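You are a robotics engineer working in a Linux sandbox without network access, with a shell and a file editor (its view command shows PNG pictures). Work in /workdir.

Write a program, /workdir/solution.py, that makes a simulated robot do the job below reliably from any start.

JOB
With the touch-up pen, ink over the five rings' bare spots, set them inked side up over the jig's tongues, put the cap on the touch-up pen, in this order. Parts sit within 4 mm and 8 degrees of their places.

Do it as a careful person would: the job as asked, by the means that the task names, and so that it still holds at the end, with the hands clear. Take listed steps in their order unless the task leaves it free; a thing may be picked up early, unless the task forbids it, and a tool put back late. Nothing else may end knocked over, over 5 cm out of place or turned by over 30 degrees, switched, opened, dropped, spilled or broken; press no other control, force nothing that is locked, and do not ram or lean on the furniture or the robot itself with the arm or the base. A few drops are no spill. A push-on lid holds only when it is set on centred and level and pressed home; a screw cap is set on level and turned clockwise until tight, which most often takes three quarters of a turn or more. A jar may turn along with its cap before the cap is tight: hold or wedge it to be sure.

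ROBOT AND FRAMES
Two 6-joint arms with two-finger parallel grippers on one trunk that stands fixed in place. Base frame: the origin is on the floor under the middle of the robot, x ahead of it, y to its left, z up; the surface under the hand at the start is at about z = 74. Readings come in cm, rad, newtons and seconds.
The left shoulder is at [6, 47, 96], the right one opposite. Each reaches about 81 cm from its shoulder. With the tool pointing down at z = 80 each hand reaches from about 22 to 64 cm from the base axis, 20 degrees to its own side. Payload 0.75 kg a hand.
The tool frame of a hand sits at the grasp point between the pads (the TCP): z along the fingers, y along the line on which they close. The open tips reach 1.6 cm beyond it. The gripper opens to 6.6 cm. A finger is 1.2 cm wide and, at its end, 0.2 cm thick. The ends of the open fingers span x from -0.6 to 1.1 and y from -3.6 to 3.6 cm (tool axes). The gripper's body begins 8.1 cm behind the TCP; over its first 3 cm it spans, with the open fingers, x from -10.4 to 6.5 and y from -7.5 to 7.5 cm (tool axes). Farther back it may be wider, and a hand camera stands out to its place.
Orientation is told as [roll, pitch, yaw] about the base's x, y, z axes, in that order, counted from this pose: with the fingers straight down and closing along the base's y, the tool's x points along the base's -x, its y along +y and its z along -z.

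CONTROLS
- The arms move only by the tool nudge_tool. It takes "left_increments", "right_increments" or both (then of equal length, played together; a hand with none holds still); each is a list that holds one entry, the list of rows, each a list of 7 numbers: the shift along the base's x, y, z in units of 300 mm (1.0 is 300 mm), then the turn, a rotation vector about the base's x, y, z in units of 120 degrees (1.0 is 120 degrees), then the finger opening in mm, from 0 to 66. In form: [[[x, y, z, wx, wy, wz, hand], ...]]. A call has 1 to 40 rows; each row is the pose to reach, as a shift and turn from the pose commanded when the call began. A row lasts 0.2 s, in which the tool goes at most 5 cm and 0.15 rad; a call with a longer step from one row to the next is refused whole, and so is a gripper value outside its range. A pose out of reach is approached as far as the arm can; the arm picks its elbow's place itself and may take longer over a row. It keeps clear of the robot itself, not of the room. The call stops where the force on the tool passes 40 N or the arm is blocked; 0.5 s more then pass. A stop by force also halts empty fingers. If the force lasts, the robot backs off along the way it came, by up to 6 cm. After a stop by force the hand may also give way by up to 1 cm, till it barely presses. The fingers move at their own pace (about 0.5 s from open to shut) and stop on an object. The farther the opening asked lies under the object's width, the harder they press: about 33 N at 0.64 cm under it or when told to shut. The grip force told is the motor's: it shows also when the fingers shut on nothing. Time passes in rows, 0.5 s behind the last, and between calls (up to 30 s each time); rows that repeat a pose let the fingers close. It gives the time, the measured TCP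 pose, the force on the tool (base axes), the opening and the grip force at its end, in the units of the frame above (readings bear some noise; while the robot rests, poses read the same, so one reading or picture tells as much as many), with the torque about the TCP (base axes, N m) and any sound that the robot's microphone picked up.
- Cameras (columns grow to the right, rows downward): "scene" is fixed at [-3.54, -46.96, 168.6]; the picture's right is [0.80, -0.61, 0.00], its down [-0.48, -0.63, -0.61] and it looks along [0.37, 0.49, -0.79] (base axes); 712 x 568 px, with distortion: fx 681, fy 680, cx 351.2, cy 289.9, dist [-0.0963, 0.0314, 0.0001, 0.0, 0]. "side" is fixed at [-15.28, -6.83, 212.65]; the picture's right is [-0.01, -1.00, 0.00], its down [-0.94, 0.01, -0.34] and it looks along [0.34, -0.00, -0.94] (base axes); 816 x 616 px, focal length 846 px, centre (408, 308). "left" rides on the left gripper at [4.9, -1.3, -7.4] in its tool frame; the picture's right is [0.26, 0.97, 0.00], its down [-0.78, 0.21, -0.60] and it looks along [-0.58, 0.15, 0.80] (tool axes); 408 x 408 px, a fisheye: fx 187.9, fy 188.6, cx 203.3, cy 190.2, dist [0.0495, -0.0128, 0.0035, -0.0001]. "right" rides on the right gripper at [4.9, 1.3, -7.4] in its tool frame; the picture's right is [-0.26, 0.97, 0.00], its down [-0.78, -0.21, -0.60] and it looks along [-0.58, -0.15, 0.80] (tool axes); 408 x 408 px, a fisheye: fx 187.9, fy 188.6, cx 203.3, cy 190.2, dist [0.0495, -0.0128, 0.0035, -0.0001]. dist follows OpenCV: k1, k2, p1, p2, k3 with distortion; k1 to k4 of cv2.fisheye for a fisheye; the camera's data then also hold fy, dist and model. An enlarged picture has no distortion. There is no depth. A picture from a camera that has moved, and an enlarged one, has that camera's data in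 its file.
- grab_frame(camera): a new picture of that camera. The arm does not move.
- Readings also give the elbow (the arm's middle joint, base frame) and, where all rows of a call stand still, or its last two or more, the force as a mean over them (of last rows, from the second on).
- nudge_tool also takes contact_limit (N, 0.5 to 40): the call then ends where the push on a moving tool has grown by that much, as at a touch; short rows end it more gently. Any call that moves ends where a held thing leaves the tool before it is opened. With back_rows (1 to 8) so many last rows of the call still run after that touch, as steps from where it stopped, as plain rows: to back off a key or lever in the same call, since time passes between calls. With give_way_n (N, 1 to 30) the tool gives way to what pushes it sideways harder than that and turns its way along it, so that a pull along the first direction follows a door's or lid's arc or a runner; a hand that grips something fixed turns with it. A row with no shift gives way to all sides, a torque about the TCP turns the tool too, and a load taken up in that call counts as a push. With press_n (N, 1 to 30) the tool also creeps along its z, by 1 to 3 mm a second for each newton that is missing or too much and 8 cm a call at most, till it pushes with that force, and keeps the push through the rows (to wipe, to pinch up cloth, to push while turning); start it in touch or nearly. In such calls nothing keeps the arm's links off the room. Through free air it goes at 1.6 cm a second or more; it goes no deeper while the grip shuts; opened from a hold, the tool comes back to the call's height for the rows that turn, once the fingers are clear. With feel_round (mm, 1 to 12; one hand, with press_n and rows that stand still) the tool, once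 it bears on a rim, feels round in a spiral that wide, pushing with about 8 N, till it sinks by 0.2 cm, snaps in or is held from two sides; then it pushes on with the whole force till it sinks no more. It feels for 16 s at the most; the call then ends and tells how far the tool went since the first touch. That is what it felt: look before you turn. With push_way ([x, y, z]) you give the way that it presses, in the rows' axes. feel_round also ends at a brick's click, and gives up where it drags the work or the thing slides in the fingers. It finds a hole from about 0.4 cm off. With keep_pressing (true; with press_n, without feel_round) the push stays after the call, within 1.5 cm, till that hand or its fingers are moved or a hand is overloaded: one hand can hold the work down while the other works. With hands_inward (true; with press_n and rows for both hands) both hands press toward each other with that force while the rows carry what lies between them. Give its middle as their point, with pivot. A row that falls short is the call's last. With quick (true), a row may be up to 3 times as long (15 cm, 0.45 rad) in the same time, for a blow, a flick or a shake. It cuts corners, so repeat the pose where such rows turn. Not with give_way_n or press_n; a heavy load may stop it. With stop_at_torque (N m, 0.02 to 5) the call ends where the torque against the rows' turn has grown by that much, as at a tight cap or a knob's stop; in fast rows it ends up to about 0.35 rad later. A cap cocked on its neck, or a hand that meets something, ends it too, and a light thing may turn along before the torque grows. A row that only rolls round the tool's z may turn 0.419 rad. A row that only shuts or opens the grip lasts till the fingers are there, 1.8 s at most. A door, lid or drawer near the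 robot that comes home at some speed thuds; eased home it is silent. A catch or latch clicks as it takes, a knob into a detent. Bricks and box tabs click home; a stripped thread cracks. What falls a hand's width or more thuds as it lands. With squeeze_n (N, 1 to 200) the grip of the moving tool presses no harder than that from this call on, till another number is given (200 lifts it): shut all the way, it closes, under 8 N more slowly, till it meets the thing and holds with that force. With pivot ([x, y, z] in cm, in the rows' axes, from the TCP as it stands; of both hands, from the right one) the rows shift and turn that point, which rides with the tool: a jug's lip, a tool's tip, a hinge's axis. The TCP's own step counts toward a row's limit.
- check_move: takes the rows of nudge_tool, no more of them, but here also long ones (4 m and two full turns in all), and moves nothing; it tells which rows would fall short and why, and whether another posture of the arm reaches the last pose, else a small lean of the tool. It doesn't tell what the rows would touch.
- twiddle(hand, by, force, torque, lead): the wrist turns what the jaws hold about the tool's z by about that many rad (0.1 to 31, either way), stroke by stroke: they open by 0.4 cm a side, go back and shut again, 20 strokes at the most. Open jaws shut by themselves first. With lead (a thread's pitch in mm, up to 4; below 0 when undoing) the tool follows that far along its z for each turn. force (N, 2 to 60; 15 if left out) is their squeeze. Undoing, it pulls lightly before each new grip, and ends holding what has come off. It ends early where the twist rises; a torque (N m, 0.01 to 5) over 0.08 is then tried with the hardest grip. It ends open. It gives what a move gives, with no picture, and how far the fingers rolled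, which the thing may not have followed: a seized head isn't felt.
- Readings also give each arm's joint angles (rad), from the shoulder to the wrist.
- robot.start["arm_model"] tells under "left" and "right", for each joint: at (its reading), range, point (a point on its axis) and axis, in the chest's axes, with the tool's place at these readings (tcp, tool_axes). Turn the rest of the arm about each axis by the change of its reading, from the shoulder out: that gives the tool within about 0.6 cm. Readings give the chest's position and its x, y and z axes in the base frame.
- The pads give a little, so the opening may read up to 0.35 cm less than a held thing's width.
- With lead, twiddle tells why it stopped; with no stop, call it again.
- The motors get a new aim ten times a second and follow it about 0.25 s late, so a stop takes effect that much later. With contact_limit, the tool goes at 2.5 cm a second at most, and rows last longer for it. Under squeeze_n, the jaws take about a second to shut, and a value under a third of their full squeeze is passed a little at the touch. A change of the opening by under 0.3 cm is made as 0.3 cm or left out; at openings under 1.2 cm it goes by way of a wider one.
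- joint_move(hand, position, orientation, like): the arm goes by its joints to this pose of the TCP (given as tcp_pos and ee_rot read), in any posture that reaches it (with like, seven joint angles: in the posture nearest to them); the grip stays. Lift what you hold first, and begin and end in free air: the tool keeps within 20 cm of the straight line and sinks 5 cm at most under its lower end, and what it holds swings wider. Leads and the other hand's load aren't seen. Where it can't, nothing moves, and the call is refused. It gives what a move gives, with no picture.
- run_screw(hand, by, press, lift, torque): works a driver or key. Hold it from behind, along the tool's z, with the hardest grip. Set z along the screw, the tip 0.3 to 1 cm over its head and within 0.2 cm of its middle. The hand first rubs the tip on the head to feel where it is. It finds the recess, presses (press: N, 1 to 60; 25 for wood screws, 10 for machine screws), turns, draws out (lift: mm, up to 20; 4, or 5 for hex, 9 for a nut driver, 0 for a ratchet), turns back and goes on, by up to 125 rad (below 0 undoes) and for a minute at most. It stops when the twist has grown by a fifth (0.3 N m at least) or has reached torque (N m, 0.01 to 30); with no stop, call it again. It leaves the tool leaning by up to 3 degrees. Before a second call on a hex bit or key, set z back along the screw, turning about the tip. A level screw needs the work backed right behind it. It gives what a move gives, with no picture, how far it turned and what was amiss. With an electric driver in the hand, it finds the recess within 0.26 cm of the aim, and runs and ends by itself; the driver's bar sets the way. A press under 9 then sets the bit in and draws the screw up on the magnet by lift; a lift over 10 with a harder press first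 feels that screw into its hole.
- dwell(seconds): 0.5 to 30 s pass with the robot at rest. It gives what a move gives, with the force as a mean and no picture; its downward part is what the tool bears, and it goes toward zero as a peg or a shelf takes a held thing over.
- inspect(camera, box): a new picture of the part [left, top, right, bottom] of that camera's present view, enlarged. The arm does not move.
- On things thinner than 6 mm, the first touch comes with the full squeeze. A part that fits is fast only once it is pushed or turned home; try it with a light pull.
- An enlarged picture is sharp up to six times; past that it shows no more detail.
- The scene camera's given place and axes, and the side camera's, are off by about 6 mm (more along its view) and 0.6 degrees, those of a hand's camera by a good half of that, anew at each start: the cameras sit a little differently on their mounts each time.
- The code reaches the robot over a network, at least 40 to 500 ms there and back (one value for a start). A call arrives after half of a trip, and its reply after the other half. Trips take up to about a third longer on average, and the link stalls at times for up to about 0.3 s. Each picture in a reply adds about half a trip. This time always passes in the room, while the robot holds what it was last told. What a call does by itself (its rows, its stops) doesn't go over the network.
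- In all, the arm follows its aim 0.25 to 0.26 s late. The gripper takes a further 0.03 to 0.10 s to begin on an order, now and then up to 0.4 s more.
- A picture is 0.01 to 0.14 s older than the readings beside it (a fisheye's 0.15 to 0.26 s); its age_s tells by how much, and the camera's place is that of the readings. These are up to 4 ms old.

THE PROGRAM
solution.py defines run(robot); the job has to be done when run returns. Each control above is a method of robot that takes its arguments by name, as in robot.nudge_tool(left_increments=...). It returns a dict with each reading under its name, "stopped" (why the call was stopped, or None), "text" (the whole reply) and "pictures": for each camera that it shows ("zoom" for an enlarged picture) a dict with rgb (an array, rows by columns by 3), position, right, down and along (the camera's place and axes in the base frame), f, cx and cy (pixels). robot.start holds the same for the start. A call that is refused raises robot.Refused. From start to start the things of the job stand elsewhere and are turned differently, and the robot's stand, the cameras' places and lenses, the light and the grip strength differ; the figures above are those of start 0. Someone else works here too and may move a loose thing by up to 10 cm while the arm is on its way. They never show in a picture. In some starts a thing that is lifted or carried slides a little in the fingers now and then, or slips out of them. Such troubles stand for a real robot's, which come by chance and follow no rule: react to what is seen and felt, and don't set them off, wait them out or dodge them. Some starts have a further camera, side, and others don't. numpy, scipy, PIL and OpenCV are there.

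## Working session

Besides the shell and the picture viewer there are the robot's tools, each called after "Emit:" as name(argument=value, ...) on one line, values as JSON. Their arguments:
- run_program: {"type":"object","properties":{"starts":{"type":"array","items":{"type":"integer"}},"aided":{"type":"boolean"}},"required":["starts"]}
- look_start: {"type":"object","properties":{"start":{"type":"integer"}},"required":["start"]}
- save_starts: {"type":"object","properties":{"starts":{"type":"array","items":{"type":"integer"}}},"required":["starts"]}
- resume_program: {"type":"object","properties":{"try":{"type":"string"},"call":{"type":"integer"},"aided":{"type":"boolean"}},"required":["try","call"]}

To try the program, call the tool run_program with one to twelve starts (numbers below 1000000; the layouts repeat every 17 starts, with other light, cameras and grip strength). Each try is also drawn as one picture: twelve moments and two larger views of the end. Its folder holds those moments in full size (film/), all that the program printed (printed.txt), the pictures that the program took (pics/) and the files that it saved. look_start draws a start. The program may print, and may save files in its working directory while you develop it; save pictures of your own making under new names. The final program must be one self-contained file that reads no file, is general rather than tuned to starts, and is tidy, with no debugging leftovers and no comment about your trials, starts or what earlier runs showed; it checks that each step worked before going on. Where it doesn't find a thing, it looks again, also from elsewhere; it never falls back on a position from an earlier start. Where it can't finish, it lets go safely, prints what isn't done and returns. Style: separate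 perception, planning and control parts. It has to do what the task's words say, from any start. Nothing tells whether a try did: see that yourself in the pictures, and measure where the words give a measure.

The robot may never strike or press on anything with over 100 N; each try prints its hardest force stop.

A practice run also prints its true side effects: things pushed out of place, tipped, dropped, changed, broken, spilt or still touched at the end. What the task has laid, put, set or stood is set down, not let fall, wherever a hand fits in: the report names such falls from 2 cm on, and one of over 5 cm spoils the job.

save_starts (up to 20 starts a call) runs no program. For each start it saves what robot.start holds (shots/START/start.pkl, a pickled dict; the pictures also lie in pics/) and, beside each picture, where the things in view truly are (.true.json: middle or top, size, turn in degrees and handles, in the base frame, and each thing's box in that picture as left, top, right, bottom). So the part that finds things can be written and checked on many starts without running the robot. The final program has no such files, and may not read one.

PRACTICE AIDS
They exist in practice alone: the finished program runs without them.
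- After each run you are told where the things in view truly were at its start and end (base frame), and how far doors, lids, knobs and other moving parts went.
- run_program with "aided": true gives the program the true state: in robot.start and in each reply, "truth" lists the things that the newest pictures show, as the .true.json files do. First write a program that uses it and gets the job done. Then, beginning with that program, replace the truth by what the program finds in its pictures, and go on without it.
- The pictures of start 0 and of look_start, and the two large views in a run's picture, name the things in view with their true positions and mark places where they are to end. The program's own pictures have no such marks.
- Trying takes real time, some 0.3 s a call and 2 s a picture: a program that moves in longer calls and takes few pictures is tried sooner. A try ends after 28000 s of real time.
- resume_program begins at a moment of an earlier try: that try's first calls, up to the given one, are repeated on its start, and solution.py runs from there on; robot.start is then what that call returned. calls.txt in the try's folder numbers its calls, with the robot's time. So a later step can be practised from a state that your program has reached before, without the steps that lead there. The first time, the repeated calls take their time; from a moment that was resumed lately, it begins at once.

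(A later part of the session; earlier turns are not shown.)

```bash
cd /workdir && cat src/c_planning.py
```

```text
from b_perception import *  # DEV


# ======================================================================================
# Planning
# ======================================================================================

HEADINGS = np.radians(np.arange(-180, 180, 12))
JIG_PARTS = ("jig", "row", "tongue")
SEAT_LEANS = (0, 3, 6, 9, 12)
# The cost of laying a thing down and taking it anew.
DETOUR = 4.0
INK_LEAN, PEN_SLIDE = np.radians(30), 8.4
PEN_GRIP = Pen.in_fingers(INK_LEAN, PEN_SLIDE)


@dataclass(eq=False)
class Part:
    """What is known of one ring. It counts as inked or seated when a later look has confirmed the first.

    A perched ring lies neither on the table nor on its seat; an awkward one is out of the pen's reach.
    One that has tumbled may lie with either face up.
    """
    pose: np.ndarray
    spot: np.ndarray = None
    tongue: int = None
    lost: bool = False
    perched: bool = False
    staged: bool = False
    awkward: bool = False
    tumbled: bool = False
    upside_down: bool = False
    clean_looks: int = 0
    seated_looks: int = 0
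    pokes: int = 0
    turns: int = 0
    troubles: int = 0
    failed_grips: list = field(default_factory=list)

    @property
    def inked(self):
        return self.clean_looks >= 2

    @property
    def seated(self):
        return self.seated_looks >= 2

    def note_trouble(self):
        """Count a setback; a bare ring that keeps giving trouble is laid elsewhere."""
        self.troubles += 1
        if self.troubles % 4 == 0:
            self.staged, self.awkward = False, True

    def found_as(self, part):
        """Take over what a new look shows; bare metal where the spot was has to be inked again."""
        self.pose, self.perched, self.failed_grips = part.pose, part.perched, []
        self.lost, self.staged, self.seated_looks = False, False, 0
        if part.spot is not None and (self.spot is None or np.linalg.norm(part.spot - self.spot) < 0.5):
            self.spot, self.clean_looks = part.spot, 0


@dataclass(eq=False)
class Room:
    """What is known of the things on the table.

    A pen that stands in the holder has a foot, its nib's place in the holder's frame; one that
    lies on the table has a place.
    """
    jig: np.ndarray = None
    holder: np.ndarray = None
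    pen_foot: np.ndarray = field(default_factory=Holder.HOLE.copy)
    pen_place: np.ndarray = None
    rings: list = field(default_factory=list)
    rings_slip: bool = False

    # The table's front edge and left end, in the frame of the jig that is screwed onto it.
    FRONT_EDGE, LEFT_END = -28.6, 50.0

    def seat(self, tongue):
        return self.jig @ pose(Jig.TONGUES[tongue] + Jig.REST * UP)

    def tongues_in(self, ring):
        """The hull of the tongue, if any, that stands in the hole of a ring with this pose."""
        seats = map(self.seat, range(len(Jig.TONGUES)))
        return [apply(seat, Jig.TONGUE) for seat in seats if distance(seat, ring) < 1]

    def on_jig(self, place):
        return (np.abs(apply(inverse(self.jig), place[:3, 3])[:2]) < Jig.HALF).all()

    def open_table(self, place):
        """Whether a loose thing can lie there, and not just seem to in a picture of what stands behind."""
        x, y, _ = apply(inverse(self.jig), place[:3, 3])
        depth = 18 if abs(y) > Jig.HALF[1] else 9
        return not self.on_jig(place) and -56 < y < self.LEFT_END and self.FRONT_EDGE < x < depth

    def boxes(self):
        """Obstacles as (name, frame, low corner, high corner)."""
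        base = np.eye(4)
        boxes = [("table", base, (0, -200, 0), (200, 200, TABLE)),
                 ("platform", base, (-30, -66, 0), (17.5, 66, 84))]
        if self.holder is None:
            boxes.append(("unseen", base, (0, -200, 0), (200, 200, TABLE + Pen.LENGTH + 2)))
        else:
            boxes += [("holder", self.holder, *block) for block in Holder.BLOCKS]
            boxes.append(("holder", self.holder, Holder.SOCKET - (1, 1, 0), Holder.SOCKET + (1, 1, 4.2)))
            if self.pen_foot is not None:
                boxes.append(("pen", self.holder, self.pen_foot - (1.4, 1.4, 0), self.pen_foot + (1.4, 1.4, 14.5)))
        if self.pen_place is not None:
            boxes.append(("pen", self.pen_place, (-0.9, -0.9, 0), (0.9, 0.9, Pen.LENGTH)))
        if self.jig is None:
            return boxes + [("behind", base, (56, -200, 0), (200, 200, 102))]
        row = np.array([1.0, Jig.TONGUES[0, 1] + Jig.SHOULDER[1], Jig.TOP[2]])
        boxes += [("jig", self.jig, (*-Jig.HALF, 0), (*Jig.HALF, Jig.HEIGHT)),
                  ("row", self.jig, row * (-1, -1, 0), row),
                  *[("tongue", self.jig, foot - size * (1, 1, 0), foot + size)
                    for foot in Jig.TONGUES for size in (Jig.POSTS, np.maximum(Jig.SHOULDER, Jig.TOP))],
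                  ("behind", self.jig @ pose((5.5, 0, 0), rot_y(0.34)), (0, -26, 0), (20, 35, 29)),
                  ("behind", self.jig, (14, -200, 0), (200, 200, 9)),
                  ("behind", self.jig, (-60, self.LEFT_END + 4, 0), (200, 200, 18)),
                  ("drop", self.jig, (-200, -200, -200), (self.FRONT_EDGE, 200, 200))]
        return boxes + [(ring, ring.pose, Ring.CORNERS[0], Ring.CORNERS[-1]) for ring in self.rings]


def body_points():
    """Points on the surfaces of the gripper's rail, slides, core and two camera brackets."""
    points = []
    for low, high in (((-2.4, -7.6, -11.2), (2.4, 7.6, -7.6)), ((-2.4, -6.4, -7.6), (3.2, 6.4, -6.2)),
                      ((-4.0, -3.8, -20.0), (4.0, 3.8, -8.0)), ((-11.3, -2.5, -15.0), (-4.0, 2.5, -8.4)),
                      ((4.0, -2.8, -10.0), (6.5, 2.8, -7.0))):
        lines = [np.linspace(a, b, int((b - a) / 2.6) + 2) for a, b in zip(low, high)]
        grid = np.stack(np.meshgrid(*lines, indexing="ij"), -1)
        shell = np.ones(grid.shape[:3], bool)
        shell[1:-1, 1:-1, 1:-1] = False
        points.append(grid[shell])
    return np.concatenate(points)


def finger_points(opening):
    slices = np.stack([finger_corners(opening, side).reshape(3, 4, 3) for side in (-1, 1)], 1)
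    return np.concatenate([np.linspace(slices[0], slices[1], 6), slices[2:]]).reshape(-1, 3)


def ring_points(grip):
    return apply(grip, [(x, y, 0) for x in (-1.6, 0.15, 1.9) for y in (-2.7, -0.9, 0.9, 2.7)])


def pen_points(grip):
    return apply(grip, [(x, y, z) for x, y in box_corners((-0.5, -0.5), (0.5, 0.5)) for z in range(-1, 15, 2)])


def pen_pose(point, grip, heading, lean=0.0):
    """The tool pose that has the nib's end at a point and the pen leaning so far from upright."""
    axes = tool_axes(heading, Pen.lean(grip) + lean)
    return pose(point - axes @ grip[:3, 3], axes)


def lying_grip(lean, slide):
    """A grip on a pen that lies on the table, with the fingertips just down on the table."""
    tips = [(x, 0, Fingers.REACH) for x in (Fingers.BACK, Fingers.FRONT)]
    return Pen.in_fingers(lean, slide, apply(inverse(Pen.in_fingers(lean, slide)), tips)[:, 0].max() - Pen.RADIUS)


def ring_grip(quarter, degrees, at):
    """A ring's pose in the tool frame when fingers, slanted toward a quarter, bite at a point of it."""
    axes = tool_axes(quarter * np.pi / 2, np.radians(degrees))
    bite = Fingers.TIPS + (np.clip(degrees / 20, -1, 1) * 0.45, 0, 0)
    lowest = min((axes @ (x, 0, Fingers.REACH))[2] for x in (Fingers.BACK, Fingers.FRONT))
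    return inverse(pose(np.r_[at - (axes @ bite)[:2], -lowest], axes))


def standing(place, grip, lean):
    """The pose of a held ring that stands on the end away from the hand, about to tip over onto a place."""
    away = unit(grip[2, :3] * (1, 1, 0))
    foot = pose(-Ring.CORNERS[-1, 1] * away)
    tipped = pose(axes=turn((np.pi / 2 + lean) * np.cross(UP, away)))
    return place @ foot @ tipped @ foot @ pose(-Ring.THICK / 2 * UP)


def ring_grips():
    """Ways to hold a ring, as (cost, the ring's pose in the tool frame, the opening to come in with).

    A ring's ends taper. Fingertips that slant up toward its long bar take it where it is widest,
    since their very edges would squeeze it out.
    """
    grips = []
    for quarter, degrees in itertools.product(range(4), (-12, 0, 15, 28, 38, 47)):
        at, cost = (0.165, 0) if quarter % 2 else (0.1, 0.3)
        if quarter % 2 == 0 and (1 - quarter) * degrees < 0:
            at, cost = min(Ring.THICK / 2 / np.tan(np.radians(abs(degrees))), 0.8) - 1.2, 0.8
        cost += ((degrees - 5) / 32)**2
        grips.append((cost, ring_grip(quarter, degrees, (at, 0)), 52.0 if quarter % 2 else 66.0))
    return grips


class Planner:
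    """Chooses tool poses and ways between them for one arm."""

    BODY = body_points()
    GRIPS = ring_grips()
    # Steep grips near an end, from which a ring can be swung past upright.
    TURNING_GRIPS = ((ring_grip(1, 50, (0.14, -1.2)), 52.0), (ring_grip(3, 50, (0.14, 1.2)), 52.0))

    def __init__(self, room, model):
        self.room, self.model = room, model

    def strain(self, tool):
        """How awkward a pose is for the arm; infinite if it can't be held safely."""
        q = self.model.solve(tool)
        if q is None:
            return np.inf
        low, high = self.model.chain.limits.T
        at_limit = np.any((q < low + 0.04) | (q > high - (0.04, 0.015, 0.04, 0.04, 0.04, 0.04)))
        if at_limit or q[2] < 0.42 or q[4] < 0.25 or abs(q[3]) > 1.9:
            return np.inf
        terms = np.array([max(q[1] - high[1] + 0.16, 0) / 0.08, max(0.85 - q[2], q[2] - 2.3, 0) / 0.3,
                          q[3] / 2, max(0.6 - q[4], 0) / 0.25, q[5] / 3])
        return terms @ terms

    def gauge(self, opening, load=None, touching=()):
        """A function that tells each obstacle's spare distance from the arm at given angles.

        Fingers and load may touch what is named in touching. Only the load has to keep from the
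        drop before the table. The robot's own platform counts where the motors read it, since
        the robot keeps clear of it by their readings.
        """
        boxes = [box for box in self.room.boxes() if not (box[0] == "pen" and "pen" in touching)]
        names = [box[0] for box in boxes]
        frames, low, high = (np.array([box[k] for box in boxes], float) for k in (1, 2, 3))
        load = np.zeros((0, 3)) if load is None else load
        fine = np.r_[load, finger_points(opening / 10)]
        hand = np.r_[fine, self.BODY]
        pads = np.tile(np.r_[[0.25] * len(fine), [0.9] * len(self.BODY), [5.0] * 9], (len(boxes), 1))
        pads[[name in touching for name in names], :len(fine)] = -np.inf
        pads[[name == "drop" for name in names], len(load):] = -np.inf
        platform = names.index("platform")

        def spare(q):
            elbow, wrist, tool = self.model.chain.links(q + self.model.values[:6])
            frames[platform] = pose(self.model.values[6:9], rot_z(self.model.values[0]))
            points = np.r_[apply(tool, hand), np.linspace(elbow, wrist, 9)] + self.model.values[6:9]
            local = (points - frames[:, None, :3, 3]) @ frames[:, :3, :3]
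            out = np.maximum(low[:, None] - local, local - high[:, None])
            return (np.linalg.norm(np.maximum(out, 0), axis=2) + np.minimum(out.max(2), 0) - pads).min(1)

        return spare, np.array([name == "behind" for name in names])

    def crowding(self, tool, gauge):
        """Cost of being near things; what stands behind the jig is only roughly known."""
        spare, rough = gauge
        room = spare(self.model.solve(tool))
        if room[~rough].min() < 0:
            return np.inf
        return 0.6 * np.maximum(1.2 - room[~rough], 0).max() + 0.8 * np.maximum(1 - room[rough], 0).max()

    def choose(self, options, opening, load=None, touching=()):
        """Of the options (cost, tool poses that must all be possible), the best and its whole cost."""
        gauge = self.gauge(opening, load, touching)
        rough = [cost + max(self.strain(tool) for tool in tools) for cost, tools in options]
        best, choice = np.inf, None
        for k in np.argsort(rough):
            if rough[k] >= best:
                break
            cost = rough[k] + max(self.crowding(tool, gauge) for tool in options[k][1])
            if cost < best:
                best, choice = cost, options[k][1]
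        return best, choice

    def lifted(self, tool, height):
        """Joint angles for the tool at no less than a height, drawn in if the reach asks for it."""
        inward = unit((self.model.chain.shoulder - tool[:3, 3]) * (1, 1, 0))
        for step in range(8):
            q = self.model.solve(shifted(raised(tool, max(height - tool[2, 3], 0)), step * inward))
            if q is not None and q[2] > 0.4 and abs(q[3]) < 2.0:
                return q
        return None

    def headroom(self, tool, load):
        """How far the tool has to rise for its fingers and load to be over what stands near."""
        room, top = self.room, Jig.TOP[2]
        if room.holder is None or room.pen_foot is not None and distance(tool, room.holder @ pose(room.pen_foot)) < 5:
            top = Pen.LENGTH + 2
        elif distance(tool, room.holder) < 9:
            top = Holder.HIGH
        lowest = apply(tool, finger_points(6.6) if load is None else np.r_[finger_points(6.6), load])[:, 2].min()
        return max(TABLE + top + 1 - lowest, 0)

    def route(self, start, goal, opening, load=None):
        """Joint waypoints to the goal: the lowest way that keeps clear, or else the clearest."""
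        spare, _ = self.gauge(opening, load)
        needed = np.minimum(np.minimum(spare(start), spare(goal)) - 0.3, 2.2)
        tools = [self.model.tool(q) for q in (start, goal)]
        top = max(tool[2, 3] for tool in tools)
        ways = [[goal]]
        for height in top + np.array([0, 3, 6, 10, 15, 20, 26]):
            ends = [self.lifted(tool, height) for tool in tools]
            if height < 115 and all(q is not None for q in ends):
                middle = self.model.tool(np.mean(ends, axis=0))
                inward = unit((self.model.chain.shoulder - middle[:3, 3]) * (1, 1, 0))
                bend = self.lifted(shifted(middle, 8 * inward), height)
                ways += [[*ends, goal]] + ([] if bend is None else [[ends[0], bend, ends[1], goal]])
        best, choice = -np.inf, None
        for way in ways:
            samples = [q for a, b in zip([start] + way, way)
                       for q in np.linspace(a, b, int(np.abs((b - a) * LEVERS).max() / 1.5) + 2)]
            margin = min((spare(q) - needed).min() for q in samples)
            if margin >= 0:
                return way
            if margin > best:
                best, choice = margin, way
        return choice if best > -1.5 else None

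    def overlook(self, target, heading, tilt, back, height):
        """The possible tool pose nearest to one whose camera stands so far back and above a target."""
        axes = tool_axes(heading, tilt)
        eye = target + rot_z(heading) @ (-back, 0, height)
        inward = unit((self.model.chain.shoulder - eye) * (1, 1, 0))
        tool = pose(eye - axes @ self.model.mount[:3, 3], axes)
        options = [(0.3 * abs(step) + 0.3 * rise, [shifted(tool, step * inward + rise * UP)])
                   for step in np.arange(-4, 22, 2) for rise in (0, 3, 6, 10)]
        _, tools = self.choose(options, 66.0)
        return tools and tools[0]

    def viewpoint(self, target, away, opening, load=None, slant=0.0, facing=None):
        """Cost and tool pose for looking at a point from about that far, that slant from above and that heading."""
        ahead = -0.1 if load is None else 0.2
        options = []
        for yaw, tilt, far in itertools.product(HEADINGS, np.radians([0, 15, 30, 45]), away * np.array([1, 1.3, 1.7])):
            axes = tool_axes(yaw, tilt)
            local = self.model.mount[:3, 3] + far * np.array([np.sin(ahead), 0, np.cos(ahead)])
            cost = ((tilt - ahead - slant) / 0.5)**2 + 2 * (far / away - 1)
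            cost += 0 if facing is None else (wrap(yaw - facing) / 0.7)**2
            options.append((cost, [pose(target - axes @ local, axes)]))
        cost, tools = self.choose(options, opening, load)
        return cost, tools and tools[0]

    def nib_on(self, ring, grip):
        """Cost and tool pose that stand the pen, held with this grip, on a ring's place."""
        options = []
        for yaw, lean in itertools.product(HEADINGS, np.radians([0, 4])):
            tool = pen_pose(ring[:3, 3] + Ring.THICK * UP, grip, yaw, lean)
            options.append(((lean / 0.06)**2, [tool, raised(tool, 3.0), shifted(tool, rot_z(yaw) @ (2.5, 0, 2))]))
        cost, tools = self.choose(options, 12.0, pen_points(grip), ("table", *self.room.rings))
        return cost, tools and tools[0]

    def inking_cost(self, ring, roughly=False):
        """Cost of inking a ring at a place, even if the pen sits a little otherwise in the fingers."""
        if roughly:
            return max(np.linalg.norm((ring[:3, 3] - self.model.chain.shoulder)[:2]) - 56, 0) / 2
        grips = [Pen.in_fingers(INK_LEAN + side * 0.06, PEN_SLIDE - side * 0.4) for side in (-1, 1)]
        return max(self.nib_on(ring, grip)[0] for grip in grips)

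    def pen_heading(self, grip, feet, liked=None):
        """Cost and heading, from the holder's, with which the pen can go in and out at these feet."""
        options, holder = [], self.room.holder
        for yaw in HEADINGS if liked is None else liked + HEADINGS:
            tools = [pen_pose(apply(holder, foot), grip, yaw_of(holder) + yaw) for foot in feet]
            cost = 0 if liked is None else (wrap(yaw - liked) / 0.2)**2
            options.append((cost, tools + [raised(tool, 8.5) for tool in tools] + [tools[0] @ pose((0, 0, -8))]))
        cost, tools = self.choose(options, 44.0, None, ("pen",))
        return cost, tools and wrap(np.arctan2(-tools[0][0, 1], tools[0][1, 1]) - yaw_of(holder))

    def pen_grip(self, leans, feet):
        """A grip that suits these feet even if the pen sits a little otherwise in it; early leans are preferred."""
        def grip(degrees):
            return Pen.in_fingers(np.radians(degrees), PEN_SLIDE, 0.15 * (degrees > 25))

        def cost(degrees):
            costs = [self.pen_heading(grip(degrees + off), feet)[0] for off in (0, -6, 6)]
            return costs[0] + min(max(costs), 2 * DETOUR) + abs(degrees - leans[0]) / 4

        return grip(min(leans, key=cost))

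    def pen_at(self, place, grip, held=False):
        """Cost of having a lying pen at a place with this grip; a held one has to fit there, too."""
        tool, load = place @ inverse(grip), pen_points(grip) if held else None
        return self.choose([(0, [tool, raised(tool, 3.0)])], 30.0, load, ("table", "pen"))[0]

    def ring_at(self, place, grip, opening, touching, leans=(0,)):
        """Cost and tool pose that have a ring, held with this grip, at a place."""
        options = []
        axis = unit(np.cross(UP, self.model.chain.shoulder - place[:3, 3]))
        for lean in np.radians(leans):
            tool = nudged(place, np.r_[0, 0, 0, lean * axis]) @ inverse(grip)
            options.append(((lean / 0.08)**2, [tool, raised(tool, 3.0)]))
        cost, tools = self.choose(options, opening, None, touching)
        return cost, tools and tools[0]

    def ring_costs(self, place, touching, leans=(0,)):
        """The cost of each grip on a ring at a place; the fingers should close along a level line.

        Once a ring has slipped out, it is worth a detour not to hold one by its tapered ends.
        """
        unsure = (DETOUR + 1) * self.room.rings_slip
        return np.array([(cost + unsure * abs(grip[1, 1])) / 2 + ((place @ inverse(grip))[2, 1] / 0.3)**2
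                         + self.ring_at(place, grip, opening, touching, leans)[0]
                         for cost, grip, opening in self.GRIPS])

    def taking_costs(self, ring):
        """The cost of each grip for taking a ring up; one that has failed on it costs more."""
        shunned = 2.0 * np.bincount(np.array(ring.failed_grips, int), minlength=len(self.GRIPS))
        if ring.perched:
            return shunned + self.ring_costs(raised(ring.pose, 0.6), ("row", ring))
        return shunned + self.ring_costs(ring.pose, ("table", ring))

    def turning_costs(self, place, ring, roughly=False):
        """The cost of each turning grip on a ring at a place."""
        if roughly:
            return [self.strain(place @ inverse(grip)) for grip, _ in self.TURNING_GRIPS]
        return [self.ring_at(place, grip, opening, ("table", ring))[0] for grip, opening in self.TURNING_GRIPS]

    def toppling(self, ring, grip):
        """Cost and pose of a ring, held with this grip, from which it tips over onto the open table."""
        options = []
        for (cost, place), degrees in itertools.product(free_places(self.room, ring), (12, 7)):
            tool = standing(place, grip, np.radians(degrees)) @ inverse(grip)
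            options.append((cost + (12 - degrees) + distance(place, ring.pose) / 60, [tool, raised(tool, 3.5)]))
        cost, tools = self.choose(options, 48.0, None, ("table", ring))
        return cost, tools and tools[0] @ grip

    def tips_on(self, point, pull):
        """Cost and tool pose that have the shut fingertips on a point beside a tongue, with room for a pull."""
        options = []
        for yaw, tilt in itertools.product(HEADINGS, np.radians([0, 15, 30, 45])):
            tool = pose(point, tool_axes(yaw, tilt)) @ pose(-Fingers.TIPS)
            options.append(((tilt / 0.5)**2, [shifted(tool, k * pull / 4) for k in range(5)] + [raised(tool, 4.5)]))
        cost, tools = self.choose(options, 0.0, None, ("row", *self.room.rings))
        return cost, tools and tools[0]


def stroke_over(points, outward):
    """The two ends of a pen stroke along a bare patch; it runs outward, where the nib lightens."""
    middle = points.mean(0)
    along = np.r_[np.linalg.eigh(np.cov(points[:, :2].T))[1][:, 1], 0]
    along *= np.sign(along @ outward) or 1
    reach = (points - middle) @ along
    return middle + along * min(reach.min() + 0.12, 0), middle + along * max(reach.max() - 0.06, 0.04)


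def tamping_point(ring):
    """The highest point along a ring's top that keeps clear of the ink, in its frame."""
    points = np.c_[Ring.OUTLINE * (0.87, 0.92), np.full(len(Ring.OUTLINE), Ring.THICK)]
    points = points[np.linalg.norm(points - ring.spot, axis=1) > 0.9]
    return points[apply(ring.pose, points)[:, 2].argmax()]


def free_places(room, ring):
    """Level poses on the open table before the jig, with a cost for being near other things."""
    places = []
    for x, y in itertools.product(np.linspace(-8.5, room.FRONT_EDGE + 4.4, 6), range(-45, 46, 3)):
        place = room.jig @ pose((x, y, 0))
        gap = min([distance(place, other.pose) for other in room.rings if other is not ring and not other.seated_looks]
                  + [distance(place, room.holder) - 4.5])
        if place[0, 3] > 25 and abs(place[1, 3]) < 33 and gap > 6.8:
            cost = 0.3 * max(10 - gap, 0) + 0.25 * max(30 - place[0, 3], 0)
            places += [(cost, place @ pose(axes=rot_z(k * np.pi / 4))) for k in range(8)]
    return places


def pen_places(room, near, slope=0.0):
    """Poses for laying the pen down, nearest first."""
    places = [Pen.lying(x - 7 * np.cos(yaw), y - 7 * np.sin(yaw), yaw, slope)
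              for x in room.jig[0, 3] + np.arange(-20, 4, 4) for y in range(-42, 10, 4)
              for yaw in np.radians(np.arange(0, 360, 30))]
    return sorted(places, key=lambda place: distance(place, near))


def plan_rescue(room, planner):
    """How to take up the lying pen: a grip, and a better place to lay it in, or None if it can go home."""
    def best(grips, place, held, count=1):
        costs = [(cost + planner.pen_at(place, grip, held), cost, grip) for cost, grip in grips]
        return sorted(costs, key=lambda entry: entry[0])[:count]

    homing, others = [], []
    for degrees, slide in itertools.product((56, 63, 70), (8.4, 7.5, 9.3)):
        grip = lying_grip(np.radians(degrees), slide)
        homing.append((planner.pen_heading(grip, [Holder.HOLE + UP])[0] + (degrees - 56) / 7 + abs(slide - 8.4), grip))
    for flip, degrees, slide in itertools.product((0, np.pi), (56, 66, 78, 90, 105, 120, 135), (5.5, 7, 8.4, 10, 11.5)):
        grip = pose(axes=rot_z(flip)) @ lying_grip(np.radians(degrees), slide)
        others.append((abs(degrees - 95) / 30 + abs(slide - 7.5) / 3, grip))
    (cost, _, grip), = best(homing, room.pen_place, False)
    plans = [(cost, grip, None)]
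    carrying = [(cost, grip) for cost, _, grip in best(others, room.pen_place, False, 4) if cost < np.inf]
    for place in pen_places(room, room.pen_place) if carrying and cost > 2 * DETOUR else ():
        (onward, _, _), = best(homing[:4:3], place, True)
        if onward < DETOUR + min(cost for cost, _ in homing):
            (cost, _, grip), = best(carrying, place, True)
            plans += [(cost + onward + 2 * DETOUR, grip, place)] * int(cost < np.inf)
        if len(plans) > 20:
            break
    cost, grip, place = min(plans, key=lambda plan: plan[0])
    return (grip, place) if cost < np.inf else None


def plan_turn(planners, ring):
    """How to turn a ring over where it lies, as (planner, grip, opening, the pose to stand it in), or None."""
    plans = [(np.inf, None)]
    for planner in planners:
        for taking, (grip, opening) in zip(planner.turning_costs(ring.pose, ring), planner.TURNING_GRIPS):
            if taking < 2 * DETOUR:
                cost, place = planner.toppling(ring, grip)
                plans.append((taking + cost, (planner, grip, opening, place)))
    return min(plans, key=lambda plan: plan[0])[1]


def plan_carry(room, planners, ring, purpose=None):
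    """The next carry of a ring, as (planner, grip number, place or None for its tongue).

    Without a purpose a ring on the table goes straight to its tongue if one grip suits both places;
    else it goes to a place from which it can. purpose(place, roughly) is the cost of other work there.
    """
    here = [p.taking_costs(ring) for p in planners]
    seat = [p.ring_costs(room.seat(ring.tongue), JIG_PARTS, SEAT_LEANS) for p in planners]
    plans = []
    if purpose is None and not ring.perched:
        plans = [(a[k] + b[k], p, k, None) for p, a, b in zip(planners, here, seat) for k in range(len(a))]

    def cheapest(costs, place):
        """Rough best (cost, planner, grip number) for handling the ring at a place as well."""
        return min(((c[k] + p.strain(place @ inverse(p.GRIPS[k][1])), p, k) for p, c in zip(planners, costs)
                    for k in np.argsort(c)[:5] if c[k] < np.inf), key=lambda e: e[0], default=(np.inf, None, None))

    if min((plan[0] for plan in plans), default=np.inf) > DETOUR:
        rough = []
        for crowded, place in free_places(room, ring):
            first, second = cheapest(here, place), cheapest(seat, place)
            onward = min(second[0], DETOUR + 4) / 2 + purpose(place, True) if purpose else second[0]
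            rough.append((crowded + first[0] + onward + distance(place, ring.pose) / 60, first, second, place))
        rough = sorted((entry for entry in rough if entry[0] < np.inf), key=lambda entry: entry[0])
        for cost, (_, planner, k), (_, next_planner, next_k), place in rough:
            cost += planner.ring_at(place, *planner.GRIPS[k][1:], ("table", ring))[0]
            if purpose:
                cost += 3 * purpose(place, False)
            else:
                cost += next_planner.ring_at(place, *planner.GRIPS[next_k][1:], ("table", ring))[0]
            if cost < np.inf:
                plans.append((cost + DETOUR, planner, k, place))
            if sum(plan[3] is not None for plan in plans) >= 12:
                break
    best = min(plans, key=lambda plan: plan[0], default=(np.inf,))
    return best[1:] if best[0] < np.inf else None
```

```bash
cd /workdir && cat src/d_control.py; cat tools/dev.py; cat tools/exp_drop.py; cat tools/exp_turn.py; cat tools/exp_whole.py
```

```text
from c_planning import *  # DEV


# ======================================================================================
# Control
# ======================================================================================

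def note(*a): open('notes.txt','a').write(' '.join(str(x) for x in a)+'\n')  # DEV
MOVES=[]  # DEV
class Trouble(Exception):
    """A step did not work."""


# A fit whose numbers break down is tried again like any other trouble.
SETBACKS = (Trouble, ArithmeticError, ValueError)


class Arm:
    """One arm: friction-compensated moves, the gripper and the hand camera."""

    OPEN = 66.0
    COUNT = 0.0015
    PECKS = np.array([rot_z(2.4 * k) @ (0.075 * np.sqrt(k), 0, 0) for k in range(4)])

    def __init__(self, robot, hand, room):
        start = robot.start
        self.robot, self.hand = robot, hand
        self.chain = Chain(start["arm_model"][hand], np.array(start["chest position"], float))
        self.heard = ""
        self.note(start)
        self.lens = start["pictures"][hand]
        self.model = Calibration(self.chain, inverse(self.read_pose) @ given_camera(self.lens))
        self.commanded, self.aim = self.read_pose, self.q
        self.heading = np.zeros(6)
        self.lag_error = np.zeros(6)
        self.opening = self.OPEN
        self.planner = Planner(room, self.model)
        self.side = 1 if hand == "left" else -1
        self.load = None
        self.parked = self.calibrated = False
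        self.adrift = True

    def note(self, reply):
        def get(name):
            return np.array(reply[f"{self.hand}_{name}"], float)

        self.reply = reply  # DEV
        self.readings = get("joint angles")
        self.q, self.pictured = self.chain.angles(self.readings), None
        self.width = float(get("gripper_width"))
        self.force = get("wrist_force")
        self.heard += str(reply.get("heard", ""))
        axes = Rotation.from_euler("xyz", get("ee_rot")).as_matrix() @ tool_axes(0, 0)
        self.read_pose = pose(get("tcp_pos"), axes)

    def note_creep(self, picture):
        """Follow the joints' creep from picture to picture; these tell a pose but no angles."""
        now = self.chain.solve(given_camera(picture) @ inverse(self.model.given_mount))
        if now is not None and self.pictured is not None:
            self.q = self.q + wrap(now - self.pictured)
        self.pictured = now

    @property
    def tool(self):
        return self.model.tool(self.q)

    def lag(self, q, heading):
        """Reading minus command of each joint after a move in the given directions."""
        wrist = self.chain.links(q)[1]
        stretch = np.linalg.norm((wrist - self.chain.shoulder)[:2]) / 60
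        rising = np.array([-2.5, 7 * stretch - 1, -2, -3, -4.5, -3.5])
        falling = np.array([2.5, 15 + 35 * stretch, 13, 3, 5.5, 3.5])
        return (rising + falling + heading * (rising - falling)) / 2000 + self.lag_error

    def send(self, aims):
        """Play joint aims as rows; raises Trouble if the arm is stopped on the way."""
        poses, last, self.parked = [], self.aim, False
        for aim in aims:
            step = difference(self.chain.forward(aim), self.chain.forward(last))
            count = int(max(np.linalg.norm(step[:3]) / 4.4, np.linalg.norm(step[3:]) / 0.13)) + 1
            poses += [self.chain.forward(q) for q in np.linspace(last, aim, count + 1)[1:]]
            last = aim
        while poses:
            steps = [difference(p, self.commanded) for p in poses[:40]]
            steps = list(itertools.takewhile(lambda s: np.linalg.norm(s[3:]) < 1.4, steps))
            rows = [[*(s[:3] / 30).tolist(), *(s[3:] / np.radians(120)).tolist(), self.opening]
                    for s in steps]
            try:
                reply = self.robot.nudge_tool(**{f"{self.hand}_increments": [rows]})
            except self.robot.Refused as refusal:
                self.aim = self.chain.solve(self.commanded)
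                raise Trouble(f"a move of the {self.hand} arm was refused: {refusal}") from None
            self.note(reply)
            if np.linalg.norm(self.force)>22: note('  FORCE',self.hand,self.force,reply['time_s'],np.round(self.q,2),self.tool[:3,3],len(rows))  # DEV
            if reply["stopped"]:
                self.commanded, self.aim, self.heading, self.adrift = self.read_pose, self.q, np.zeros(6), True
                raise Trouble(f"the {self.hand} arm was stopped: {reply['stopped']}")
            if "out of reach" in reply["text"]:
                note('  SHORT',[l for l in reply['text'].split('\n') if 'out of reach' in l],len(rows),self.q,np.round(last,2))  # DEV
                self.aim, self.heading, self.adrift = self.q - self.lag(self.q, 0), np.zeros(6), True
                self.commanded = self.chain.forward(self.aim)
                raise Trouble(f"the {self.hand} arm fell short of a pose")
            self.commanded, poses = poses[len(rows) - 1], poses[len(rows):]
        self.aim = last

    def anchor(self):
        """Tell the robot the commanded pose outright; at the start and after a stop it is only guessed."""
        if self.adrift:
            angles = Rotation.from_matrix(self.commanded[:3, :3] @ tool_axes(0, 0).T).as_euler("xyz")
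            with contextlib.suppress(self.robot.Refused):
                self.note(self.robot.joint_move(hand=self.hand, position=self.commanded[:3, 3].tolist(),
                                                orientation=angles.tolist(), like=self.readings.tolist()))
                self.adrift, self.heading, self.lag_error = False, np.zeros(6), np.zeros(6)
                note('  anchored',self.q-self.aim)  # DEV

    def follow(self, path, hold=0):
        """Move so that the joints read the path's angles, one entry a row."""
        aims, start = [], self.q
        anchor, heading = self.q, self.heading
        lag = np.where(heading == 0, self.lag(self.q, 0), self.q - self.aim)
        for q in path:
            moving = np.abs(q - anchor) > 0.8 * self.COUNT
            turned = moving & (np.sign(q - anchor) != heading)
            heading = np.where(moving, np.sign(q - anchor), heading)
            expected, trust = self.lag(q, heading), 0.005 * ~turned * (np.abs(q - start) < 0.06)
            lag = np.where(moving, np.clip(lag, expected - trust, expected + trust), lag)
            anchor = np.where(moving, q, anchor)
            aim = q - lag
            aim[2] = max(aim[2], self.chain.bend + 0.08)
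            aims.append(aim)
        was=dict(hand=self.hand,q0=self.q,aim0=self.aim,h0=self.heading,err=self.lag_error.copy(),path=np.array(path),aims=np.array(aims),who=[f.name for f in __import__('traceback').extract_stack()][-5:-1])  # DEV
        self.send(aims + aims[-1:] * hold)
        MOVES.append(dict(was,q1=self.q,h1=heading,miss=self.tool[:3,3]-self.model.tool(path[-1])[:3,3],force=self.force,t=self.reply['time_s']))  # DEV
        self.heading = heading
        moved = (self.q - start) * heading > 1.5 * self.COUNT
        stuck = (path[-1] - self.q) * heading > self.COUNT
        error = np.clip(self.q - self.aim - self.lag(self.q, heading), -0.015, 0.015)
        self.lag_error += 0.5 * error * (moved | stuck)

    def angles_for(self, tool):
        q = self.model.solve(tool)
        if q is None:
            raise Trouble(f"a pose is out of the {self.hand} arm's reach")
        return q

    def glide(self, waypoints, pace=3.0, hold=0):
        """Move by joints through the waypoints, easing in and out; pace is in cm a row."""
        points = np.array([self.q] + list(waypoints))
        lengths = np.abs(np.diff(points, axis=0) * LEVERS).max(1) + 1e-6
        marks = np.r_[0, np.cumsum(lengths)]
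        count = int(np.ceil(marks[-1] / pace))
        speed = np.minimum(np.minimum(np.arange(count + 2), np.arange(count + 2)[::-1]) + 1, 3)
        gone = np.cumsum(speed) / speed.sum() * marks[-1]
        self.follow(np.stack([np.interp(gone, marks, column) for column in points.T], 1), hold)

    def line(self, tool, pace=1.5):
        """Move the tool in a straight line."""
        now = self.tool
        step = difference(tool, now)
        count = int(np.linalg.norm(step[:3])) + 1
        self.glide([self.angles_for(nudged(now, step * k / count)) for k in range(1, count + 1)], pace)

    def travel(self, tool):
        """Go to a pose by a way that keeps clear of everything known."""
        way = None if tool is None else self.planner.route(self.q, self.angles_for(tool), 10 * self.width, self.load)
        if way is None:
            raise Trouble(f"the {self.hand} arm has no clear way")
        self.glide(way, hold=1)

    def rise(self):
        """Go up till the fingers and their load are clear, and inward if the reach asks for it."""
        height = self.planner.headroom(self.tool, self.load)
        q = self.planner.lifted(self.tool, self.tool[2, 3] + height)
        if height > 0.2 and q is not None:
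            self.line(self.model.tool(q), 0.9)

    def park(self):
        if not self.parked:
            ahead = 29 if self.load is None else self.planner.room.jig[0, 3] + Room.FRONT_EDGE + 10
            self.travel(pose((ahead, 52 * self.side, 104), tool_axes(0.2 * self.side, 0)))
            self.parked = True

    def inch(self, point, shift, twist=0.0, upright=False):
        """Move a point of the tool frame by a few mm, and turn the tool a little about the vertical.

        The elbow rests, unless the tool is to sink without tilting, and the shoulder rises only if
        the shift does: their dead bands are wide. A joint that turns round crosses most of its
        dead band at once.
        """
        here = self.tool @ pose(point)
        nearby = [self.model.tool(self.q + 1e-4 * e) @ pose(point) for e in np.eye(6)]
        slopes = np.stack([difference(there, here) for there in nearby], 1) / 1e-4
        sinking = np.linalg.solve(slopes, np.eye(6)[2] * shift[2]) if upright else np.zeros(6)
        for ease, axes in (([0.5, 1, 0, 1, 1, 0], 3), ([0.5, 0, 0, 1, 1, 0], 2)):
            step = sinking + ease * (np.linalg.pinv(slopes[:axes] * ease) @ (shift - slopes[:3] @ sinking)[:axes])
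            if step[1] >= 0 or shift[2] > 0:
                break
        if twist:
            step[5] = (twist - slopes[5] @ step) / slopes[5, 5]
        step /= max(1, np.abs(step).max() / 0.04)
        heading = np.where(np.abs(step) > 0.3 * self.COUNT, np.sign(step), self.heading)
        band = self.lag(self.q, -1) - self.lag(self.q, 1)
        self.send([self.aim + step + 0.35 * band * (heading - self.heading)])
        self.heading = heading

    def settle(self, tool, tolerance=0.06, point=(0, 0, 0), height=0.15, twist=0.02, tries=14):
        """Correct until a point of the tool frame is where the given tool pose puts it."""
        for _ in range(tries):
            miss = apply(tool, point) - apply(self.tool, point)
            askew = difference(tool, self.tool)[3:]
            miss[2] *= abs(miss[2]) > height
            if np.linalg.norm(miss) > 0.6 or np.linalg.norm(askew) > 0.04:
                goal = self.angles_for(tool)
                self.follow([np.where(np.abs(goal - self.q) > 2 * self.COUNT, goal, self.q)])
            elif np.linalg.norm(miss) > tolerance or abs(askew[2]) > twist:
                self.inch(point, 0.7 * miss, 0.7 * askew[2] * (abs(askew[2]) > twist / 2))
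            else:
                return True
        return False

    def lower(self, point, goal, firm, step=0.12, upright=False):
        """Lower a point of the tool frame toward a goal, steering it; True if firm newtons hold it up first.

        The force is counted from what the joints' friction reads while the tool sinks freely.
        """
        t0=self.tool  # DEV
        free = [self.force[2] if self.heading[1] > 0 else self.force[2] + 5]
        for _ in range(60):
            before = apply(self.tool, point)
            miss = goal - before
            if miss[2] > -0.03:
                return False
            depth = np.clip(-miss[2], 0.06, step)
            self.inch(point, np.r_[0.6 * miss[:2] * (np.linalg.norm(miss[:2]) > 0.04), -depth], upright=upright)
            push = self.force[2] - max(np.median(free[-7:]), 1.0)
            note('      low',np.round(10*(apply(self.tool,point)-goal),1),self.force[2],np.round(np.degrees(difference(self.tool,t0)[3:]),1))  # DEV
            if before[2] - apply(self.tool, point)[2] > 0.6 * depth and push < 2 * firm:
                free.append(self.force[2])
            elif push > firm:
                break
        return True

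    def ease(self):
        """Take the push off what the tool bears on, without lifting it."""
        self.inch(Fingers.TIPS, 0.05 * UP)

    def pinch(self, tool, width):
        """Set the fingertips on the table as the given pose has them, and shut them on something so wide."""
        tips, opening = apply(tool, Fingers.TIPS), self.opening
        self.settle(raised(tool, 0.7), 0.12, Fingers.TIPS, 0.3, 0.04)
        self.lower(Fingers.TIPS, tips - 0.4 * UP, 2.0)
        note('  pinch',np.round(10*(apply(self.tool,Fingers.TIPS)-tips),1),self.force)  # DEV
        if apply(self.tool, Fingers.TIPS)[2] > tips[2] + 0.35:
            raise Trouble("the fingers did not get down to the table")
        self.ease()
        note('  eased',np.round(10*(apply(self.tool,Fingers.TIPS)-tips),1),self.force)  # DEV
        self.grip(0, 5)
        if abs(self.width - width) > 0.55:
            self.grip(opening)
            raise Trouble("the fingers did not get hold")

    def insert(self, tool, point, slack, reach=0.2):
        """Sink a point of the tool frame to within slack of where the given tool pose puts it.

        Where an edge holds it up, it rubs as far as reach, or else lifts and tries again a little
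        aside. False if none of that helps.
        """
        for aside in self.PECKS:
            goal = apply(tool, point) + aside
            if aside.any():
                self.line(raised(shifted(tool, aside), apply(self.tool, point)[2] - goal[2] + 0.6))
            for rubs in range(3):
                self.lower(point, goal - min(slack, 0.3) * UP, 3.0, 0.14, True)
                note('  peck',np.round(10*(apply(self.tool,point)-apply(tool,point)),1),self.force)  # DEV
                if apply(self.tool, point)[2] < goal[2] + slack:
                    return True
                if rubs == 2 or not self.rub(point, goal, reach):
                    break
        return False

    def rub(self, point, middle, reach):
        """Slide a point of the tool frame, which bears on an edge, across a middle and back; True once it gives."""
        start, push = apply(self.tool, point), self.force[2]
        outward = unit(-self.tool[:3, 0] * (1, 1, 0))
        for side in np.array([-1, 1]) * (np.sign((start - middle) @ outward) or 1):
            for _ in range(round(20 * reach)):
                miss = (middle + reach * side * outward - apply(self.tool, point)) * (1, 1, 0)
                if side * (miss @ outward) < 0.05:
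                    break
                self.inch(point, miss * min(0.7, 0.15 / np.linalg.norm(miss)))
                note('    rub',np.round(10*(apply(self.tool,point)-middle),1),self.force)  # DEV
                if self.force[2] < push / 2 or apply(self.tool, point)[2] < start[2] - 0.15:
                    return True
        return False

    def press(self, force):
        """Push straight down until something snaps in or the force is read; then ease off.

        It steers against the joints' give.
        """
        goal, rest = self.tool, self.aim
        for _ in range(30):
            snapped = "snap" in self.heard
            step = 0.8 * difference(goal, self.tool)
            step[2] = -0.12
            self.send([self.aim + self.angles_for(nudged(self.tool, step)) - self.q] * 3)
            note('   press',np.round(10*difference(self.tool,goal)*[1,1,1,5.7,5.7,5.7],1),self.force,self.heard)  # DEV
            if snapped or self.force[2] > force:
                break
        self.send(np.linspace(self.aim, rest, 6)[1:])

    def grip(self, opening, rows=3):
        self.opening = float(np.clip(opening, 0, self.OPEN))
        self.send([self.aim] * rows)

    def wait(self, seconds):
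        self.note(self.robot.dwell(seconds=seconds))

    def view_of(self, picture):
        return View(picture, self.q, self.tool, self.model.mount, self.width)

    def look(self, points=None, margin=6):
        """A new picture: the whole view, or one enlarged round the given points."""
        if points is None:
            reply = self.robot.grab_frame(camera=self.hand)
            picture = reply["pictures"][self.hand]
        else:
            pixels = self.view_of(self.lens).project(points)
            size = self.lens["rgb"].shape[0]
            half = np.clip(np.ptp(pixels, axis=0).max() / 2 + margin, 30, size / 2 - 1)
            middle = np.clip((pixels.min(0) + pixels.max(0)) / 2, half, size - half)
            box = [int(round(v)) for v in (*(middle - half), *(middle + half))]
            reply = self.robot.inspect(camera=self.hand, box=box)
            picture = reply["pictures"]["zoom"]
        self.note_creep(picture)
        self.last_truth = reply.get("truth")  # DEV
        return self.view_of(picture)
"""dev helpers on top of src"""
import sys,pickle; sys.path[:0]=['/workdir/src','/workdir/tools']
from e_job import *
import d_control
from PIL import Image
np.set_printoptions(precision=2,suppress=True,linewidth=170)
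D=np.radians
LOG=[]
def keep(v,tag,**kw):
    LOG.append(dict(tag=tag,view=pack(v),**kw)); return v
def pack(v):
    d=dict(v.__dict__); d['rgb']=v.rgb.astype(np.uint8); d.pop('grey'); return d
def unpack(d):
    v=View.__new__(View); v.__dict__.update(d); v.__dict__.pop('eye',None); v.mount=inverse(v.tool)@v.camera; v.rgb=d['rgb'].astype(np.float32); v.grey=v.rgb.mean(2); return v
def save(**kw): pickle.dump(dict(log=LOG,moves=d_control.MOVES,**kw),open('log.pkl','wb'))
def load(run):
    d=pickle.load(open(f'/workdir/runs/{run}/log.pkl','rb'))
    for e in d['log']: e['view']=unpack(e['view'])
    return d
def truth(r,name): return [t for t in r['truth'] if t['name']==name]
def draw(v,pts=None,scale=1.5,gamma=1,pts2=None,mask=False,text=None):
    im=np.clip(255*(v.rgb/255)**gamma,0,255).astype(np.uint8)
    if mask: im[v.clear==0]=im[v.clear==0]*[1,.5,.5]+[0,0,60]
    im=cv2.resize(im,None,fx=scale,fy=scale,interpolation=cv2.INTER_CUBIC)
    for P,c in((pts,(255,0,0)),(pts2,(0,255,0))):
        if P is not None and len(P):
            for u in np.clip(v.project(np.atleast_2d(P)),-999,999): cv2.circle(im,(int(u[0]*scale*16-8),int(u[1]*scale*16-8)),14,c,-1,cv2.LINE_AA,4)
    if text: cv2.putText(im,text,(4,14),0,.45,(255,0,255),1,cv2.LINE_AA)
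    return im
def cube(c,h): return np.array(c)+np.array(list(itertools.product((-1,1),repeat=3)))*h
def aim_cam(arm,eye,yaw,tilt):
    T=pose((0,0,0),tool_axes(yaw,tilt)); return shifted(T,np.array(eye)-(T@arm.model.mount)[:3,3])
def calibrate(arm,jig):
    s=1 if arm.hand=='left' else -1
    for yaw,tilt,back,h,dy in ((20,10,16,28,4),(55,20,16,26,8),(-10,20,16,24,10),(10,35,14,20,6),(35,5,8,26,10),(85,12,8,25,12),(-30,10,10,28,14),(45,35,12,17,0),(20,15,10,18,12),(60,25,14,20,-4)):
        yaw=-s*D(yaw); c=jig[:3,3]+[0,s*dy,0]
        for k in range(14):
            T=aim_cam(arm,c-np.array([np.cos(yaw),np.sin(yaw),0])*back+[-k*.5,s*k*1.5,h],yaw,D(tilt)); q=arm.model.solve(T)
            if q is not None and q[2]>.55 and q[4]>.35 and T[0,3]<jig[0,3]+2: break
        else: print('no view'); continue
        arm.glide([q],hold=1); v=keep(arm.look(),'cal',hand=arm.hand)
        first=len(arm.model.sightings)<3
        f=Jig.fit(v,jig,np.r_[[3]*3,[.1]*3] if first else np.r_[[.4]*3,[.015]*3],(20,14,10,6,4,2.5,2) if first else (8,4,2.5,2))
        if f.score>.7: arm.model.learn_jig(arm.q,f.pose,f.covariance)
def dump_arms(*arms,name='arms.pkl',**kw):
    out=[]
    for a in arms: d=dict(a.__dict__); d.pop('robot'); d.pop('reply',None); out.append(d)
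    pickle.dump((out,kw),open(name,'wb'))
def load_arms(robot,run):
    out,kw=pickle.load(open(f'/workdir/runs/{run}/arms.pkl','rb')); A=[]
    for d in out: a=Arm.__new__(Arm); a.__dict__.update(d); a.robot=robot; A.append(a)
    return A,kw
def triangulate(obs):
    A=np.zeros((3,3));b=np.zeros(3)
    for v,uv in obs:
        r=v.rays(np.array(uv,float)); M=np.eye(3)-np.outer(r,r); A+=M; b+=M@v.eye
    X=np.linalg.solve(A,b); return X,[np.round(v.project(X)-uv,1) for v,uv in obs]

import traceback,time,builtins
NOTES=[]
def note(*a):
    open('notes.txt','a').write(' '.join(str(x) for x in a)+'\n')
_look=Arm.look
def look(self,*a,**k):
    v=_look(self,*a,**k); f=sys._getframe(1); names=[]
    while f and len(names)<3: names.append(f.f_code.co_name); f=f.f_back
    keep(v,'/'.join(names[::-1]),hand=self.hand,truth=self.last_truth,t=self.reply.get('time_s')); return v
Arm.look=look
def dump_job(job,name='job.pkl'):
    rs=[(a.robot,a.reply) for a in job.arms]
    for a in job.arms: a.robot=None; a.reply={}
    pickle.dump(job,open(name,'wb'))
    for a,r in zip(job.arms,rs): a.robot,a.reply=r
def load_job(robot,run,name='job.pkl'):
    job=pickle.load(open(f'/workdir/runs/{run}/{name}','rb'))
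    for a in job.arms:
        a.robot=robot; a.pictured=None; a.heard=''
        if a.lag_error.ndim==2: a.lag_error=a.lag_error.mean(0)
    if 'pen_stands' in job.room.__dict__:
        job.room.pen_foot=Holder.HOLE; job.pen=PenWork(job.room,job.lookout,job.arms[1])
    for a in job.arms: a.reply={}
    for r in job.room.rings:
        if r.__dict__.pop('seated',False): r.seated_looks=1
    return job
def ring_truth(ts): return [flat_pose(*t['centre'][:2],D(t['yaw']+90))@pose((-.2,0,0)) for t in ts if t['name']=='coated ring']

from mont import mont
IMS=[]
def trace(self,v,ring,area):
    g=np.stack(np.meshgrid(np.linspace(-.5,.5,80),np.linspace(.5,-.5,80),[0]),-1)[:,:,0]+ring.spot
    im=np.clip(v.warp(v.rgb,apply(ring.pose,g))*1.3,0,255).astype(np.uint8)
    cv2.putText(im,'%d %.1f'%(ring.tongue,100*area),(2,10),0,.35,(255,0,255),1,cv2.LINE_AA); IMS.append(im)
    note('ring',ring.tongue,'area %.2f'%(100*area),'t',self.arm.reply['time_s'])
PenWork.trace=trace
class Counted:
    n=0
    def __init__(s,r): s.r=r; s.start=r.start; s.Refused=r.Refused
    def __getattr__(s,name):
        f=getattr(s.r,name)
        def g(**k):
            out=f(**k); Counted.n+=1; return out
        return g
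def runner(go):
    def run(robot):
        try: go(Counted(robot))
        finally:
            save(start=robot.start)
            if IMS: mont(IMS,'m.png',12)
    return run

JOBS=[]
def log(self,step):
    arm=max(self.arms,key=lambda a:a.reply.get('time_s',0))
    note('STEP',step[0].__name__,*[r.tongue for r in step[1:]],'t',arm.reply.get('time_s'),'look',len(LOG),'call',Counted.n)
    if step[0].__name__!='survey': dump_job(self,'job%d.pkl'%Counted.n)
    JOBS[:]=[self]
    if step[0].__name__!='survey' and not os.path.exists('survey.pkl'): dump_job(self,'survey.pkl')
import os
Job.log=log

def crop(v,P,pts=None,pts2=None,size=300,text='',corners=None,wide=.65,gamma=.7):
    u=v.project(apply(P,Ring.CORNERS if corners is None else corners)); c=u.mean(0); h=np.ptp(u,axis=0).max()*wide
    s=size/(2*h); im=draw(v,pts,scale=s,gamma=gamma,pts2=pts2); im=np.pad(im,((size,size),(size,size),(0,0)))
    x,y=(c*s).astype(int)+size; im=im[y-size//2:y+size//2,x-size//2:x+size//2].copy(); cv2.putText(im,text,(4,14),0,.45,(255,0,255),1,cv2.LINE_AA); return im
def opts(v,P): return apply(P,Ring.outline(apply(inverse(P),v.eye),2).points)
def jobat(run,n): return pickle.load(open(f'/workdir/runs/{run}/job{n}.pkl','rb'))
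from dev import *
def mend(job):
    for _ in range(10):
        try:
            if job.hands.grip is None and not any(r.lost or r.perched for r in job.room.rings): return True
            step=job.next_step(); job.log(step); step[0](*step[1:])
        except Trouble as e:
            note('TROUBLE',e,[f.name for f in traceback.extract_tb(e.__traceback__)][1:]); job.recover()
def go(robot):
    run_=open('/workdir/tools/run.txt').read().strip()
    job=load_job(robot,run_,'survey.pkl')
    room,hands,lookout=job.room,job.hands,job.lookout
    rng=np.random.default_rng(int(run_[-1])+10)
    for r in room.rings: r.clean_looks=2
    for k in range(12):
        ring=room.rings[k%5]
        if ring.seated_looks or ring.lost or ring.perched: continue
        try:
            job.fetch(ring)
            arm=hands.arm
            near=k>=5
            for _ in range(20):
                if near: P=room.seat(ring.tongue)@pose((rng.uniform(-.3,.3),rng.choice([-1,1])*rng.uniform(.25,.5),1.9),rot_z(rng.uniform(-.1,.1)))
                else: P=room.seat(ring.tongue)@pose((rng.uniform(-2.5,1.),rng.uniform(-3.5,3.5),rng.uniform(2.5,4)),rot_z(rng.uniform(-.6,.6)))
                if arm.planner.strain(P@inverse(hands.grip))<10: break
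            arm.travel(raised(P,2)@inverse(hands.grip)); arm.line(P@inverse(hands.grip))
            hands.forget(TABLE); arm.grip(66,6); arm.rise(); ring.lost=True
            arm.look(); t=min([t for t in arm.last_truth if t['name']=='coated ring'],key=lambda t:np.linalg.norm(t['centre'][:2]-P[:2,3]))
            note('DROP',k,apply(inverse(room.jig),t['centre']),t.get('tilt'),len(LOG))
        except Trouble as e:
            note('TROUBLE',e); job.recover()
        note('MENDED',mend(job))
run=runner(go)
from dev import *
def tilt(job,ring):
    ts=[e for e in LOG if e['truth']][-1]['truth']
    t=min([t for t in ts if t['name']=='coated ring'],key=lambda t:np.linalg.norm(t['centre'][:2]-ring.pose[:2,3]))
    return t.get('tilt'),np.round(t['centre'],1)
def mend(job,ring):
    for _ in range(24):
        try:
            if job.hands.grip is None and not any(r.lost or r.perched or r.tumbled or r.upside_down for r in job.room.rings): return True
            step=job.next_step(); job.log(step); step[0](*step[1:])
            if step[0].__name__=='check_face': note('FACE down',ring.upside_down,'truth',tilt(job,ring))
        except SETBACKS as e:
            note('TROUBLE',repr(e),[f.name for f in traceback.extract_tb(e.__traceback__)][1:]); job.recover()
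def go(robot):
    run_,n,count=open('/workdir/tools/run.txt').read().split()
    job=load_job(robot,run_,f'job{n}.pkl')
    job.lookout.all_faces=1
    for ring in job.room.rings[:int(count)]:
        ring.upside_down=True; ring.turns=-1
        note('MENDED',mend(job,ring))
run=runner(go)
from dev import *
import e_job
run=runner(e_job.run)
```

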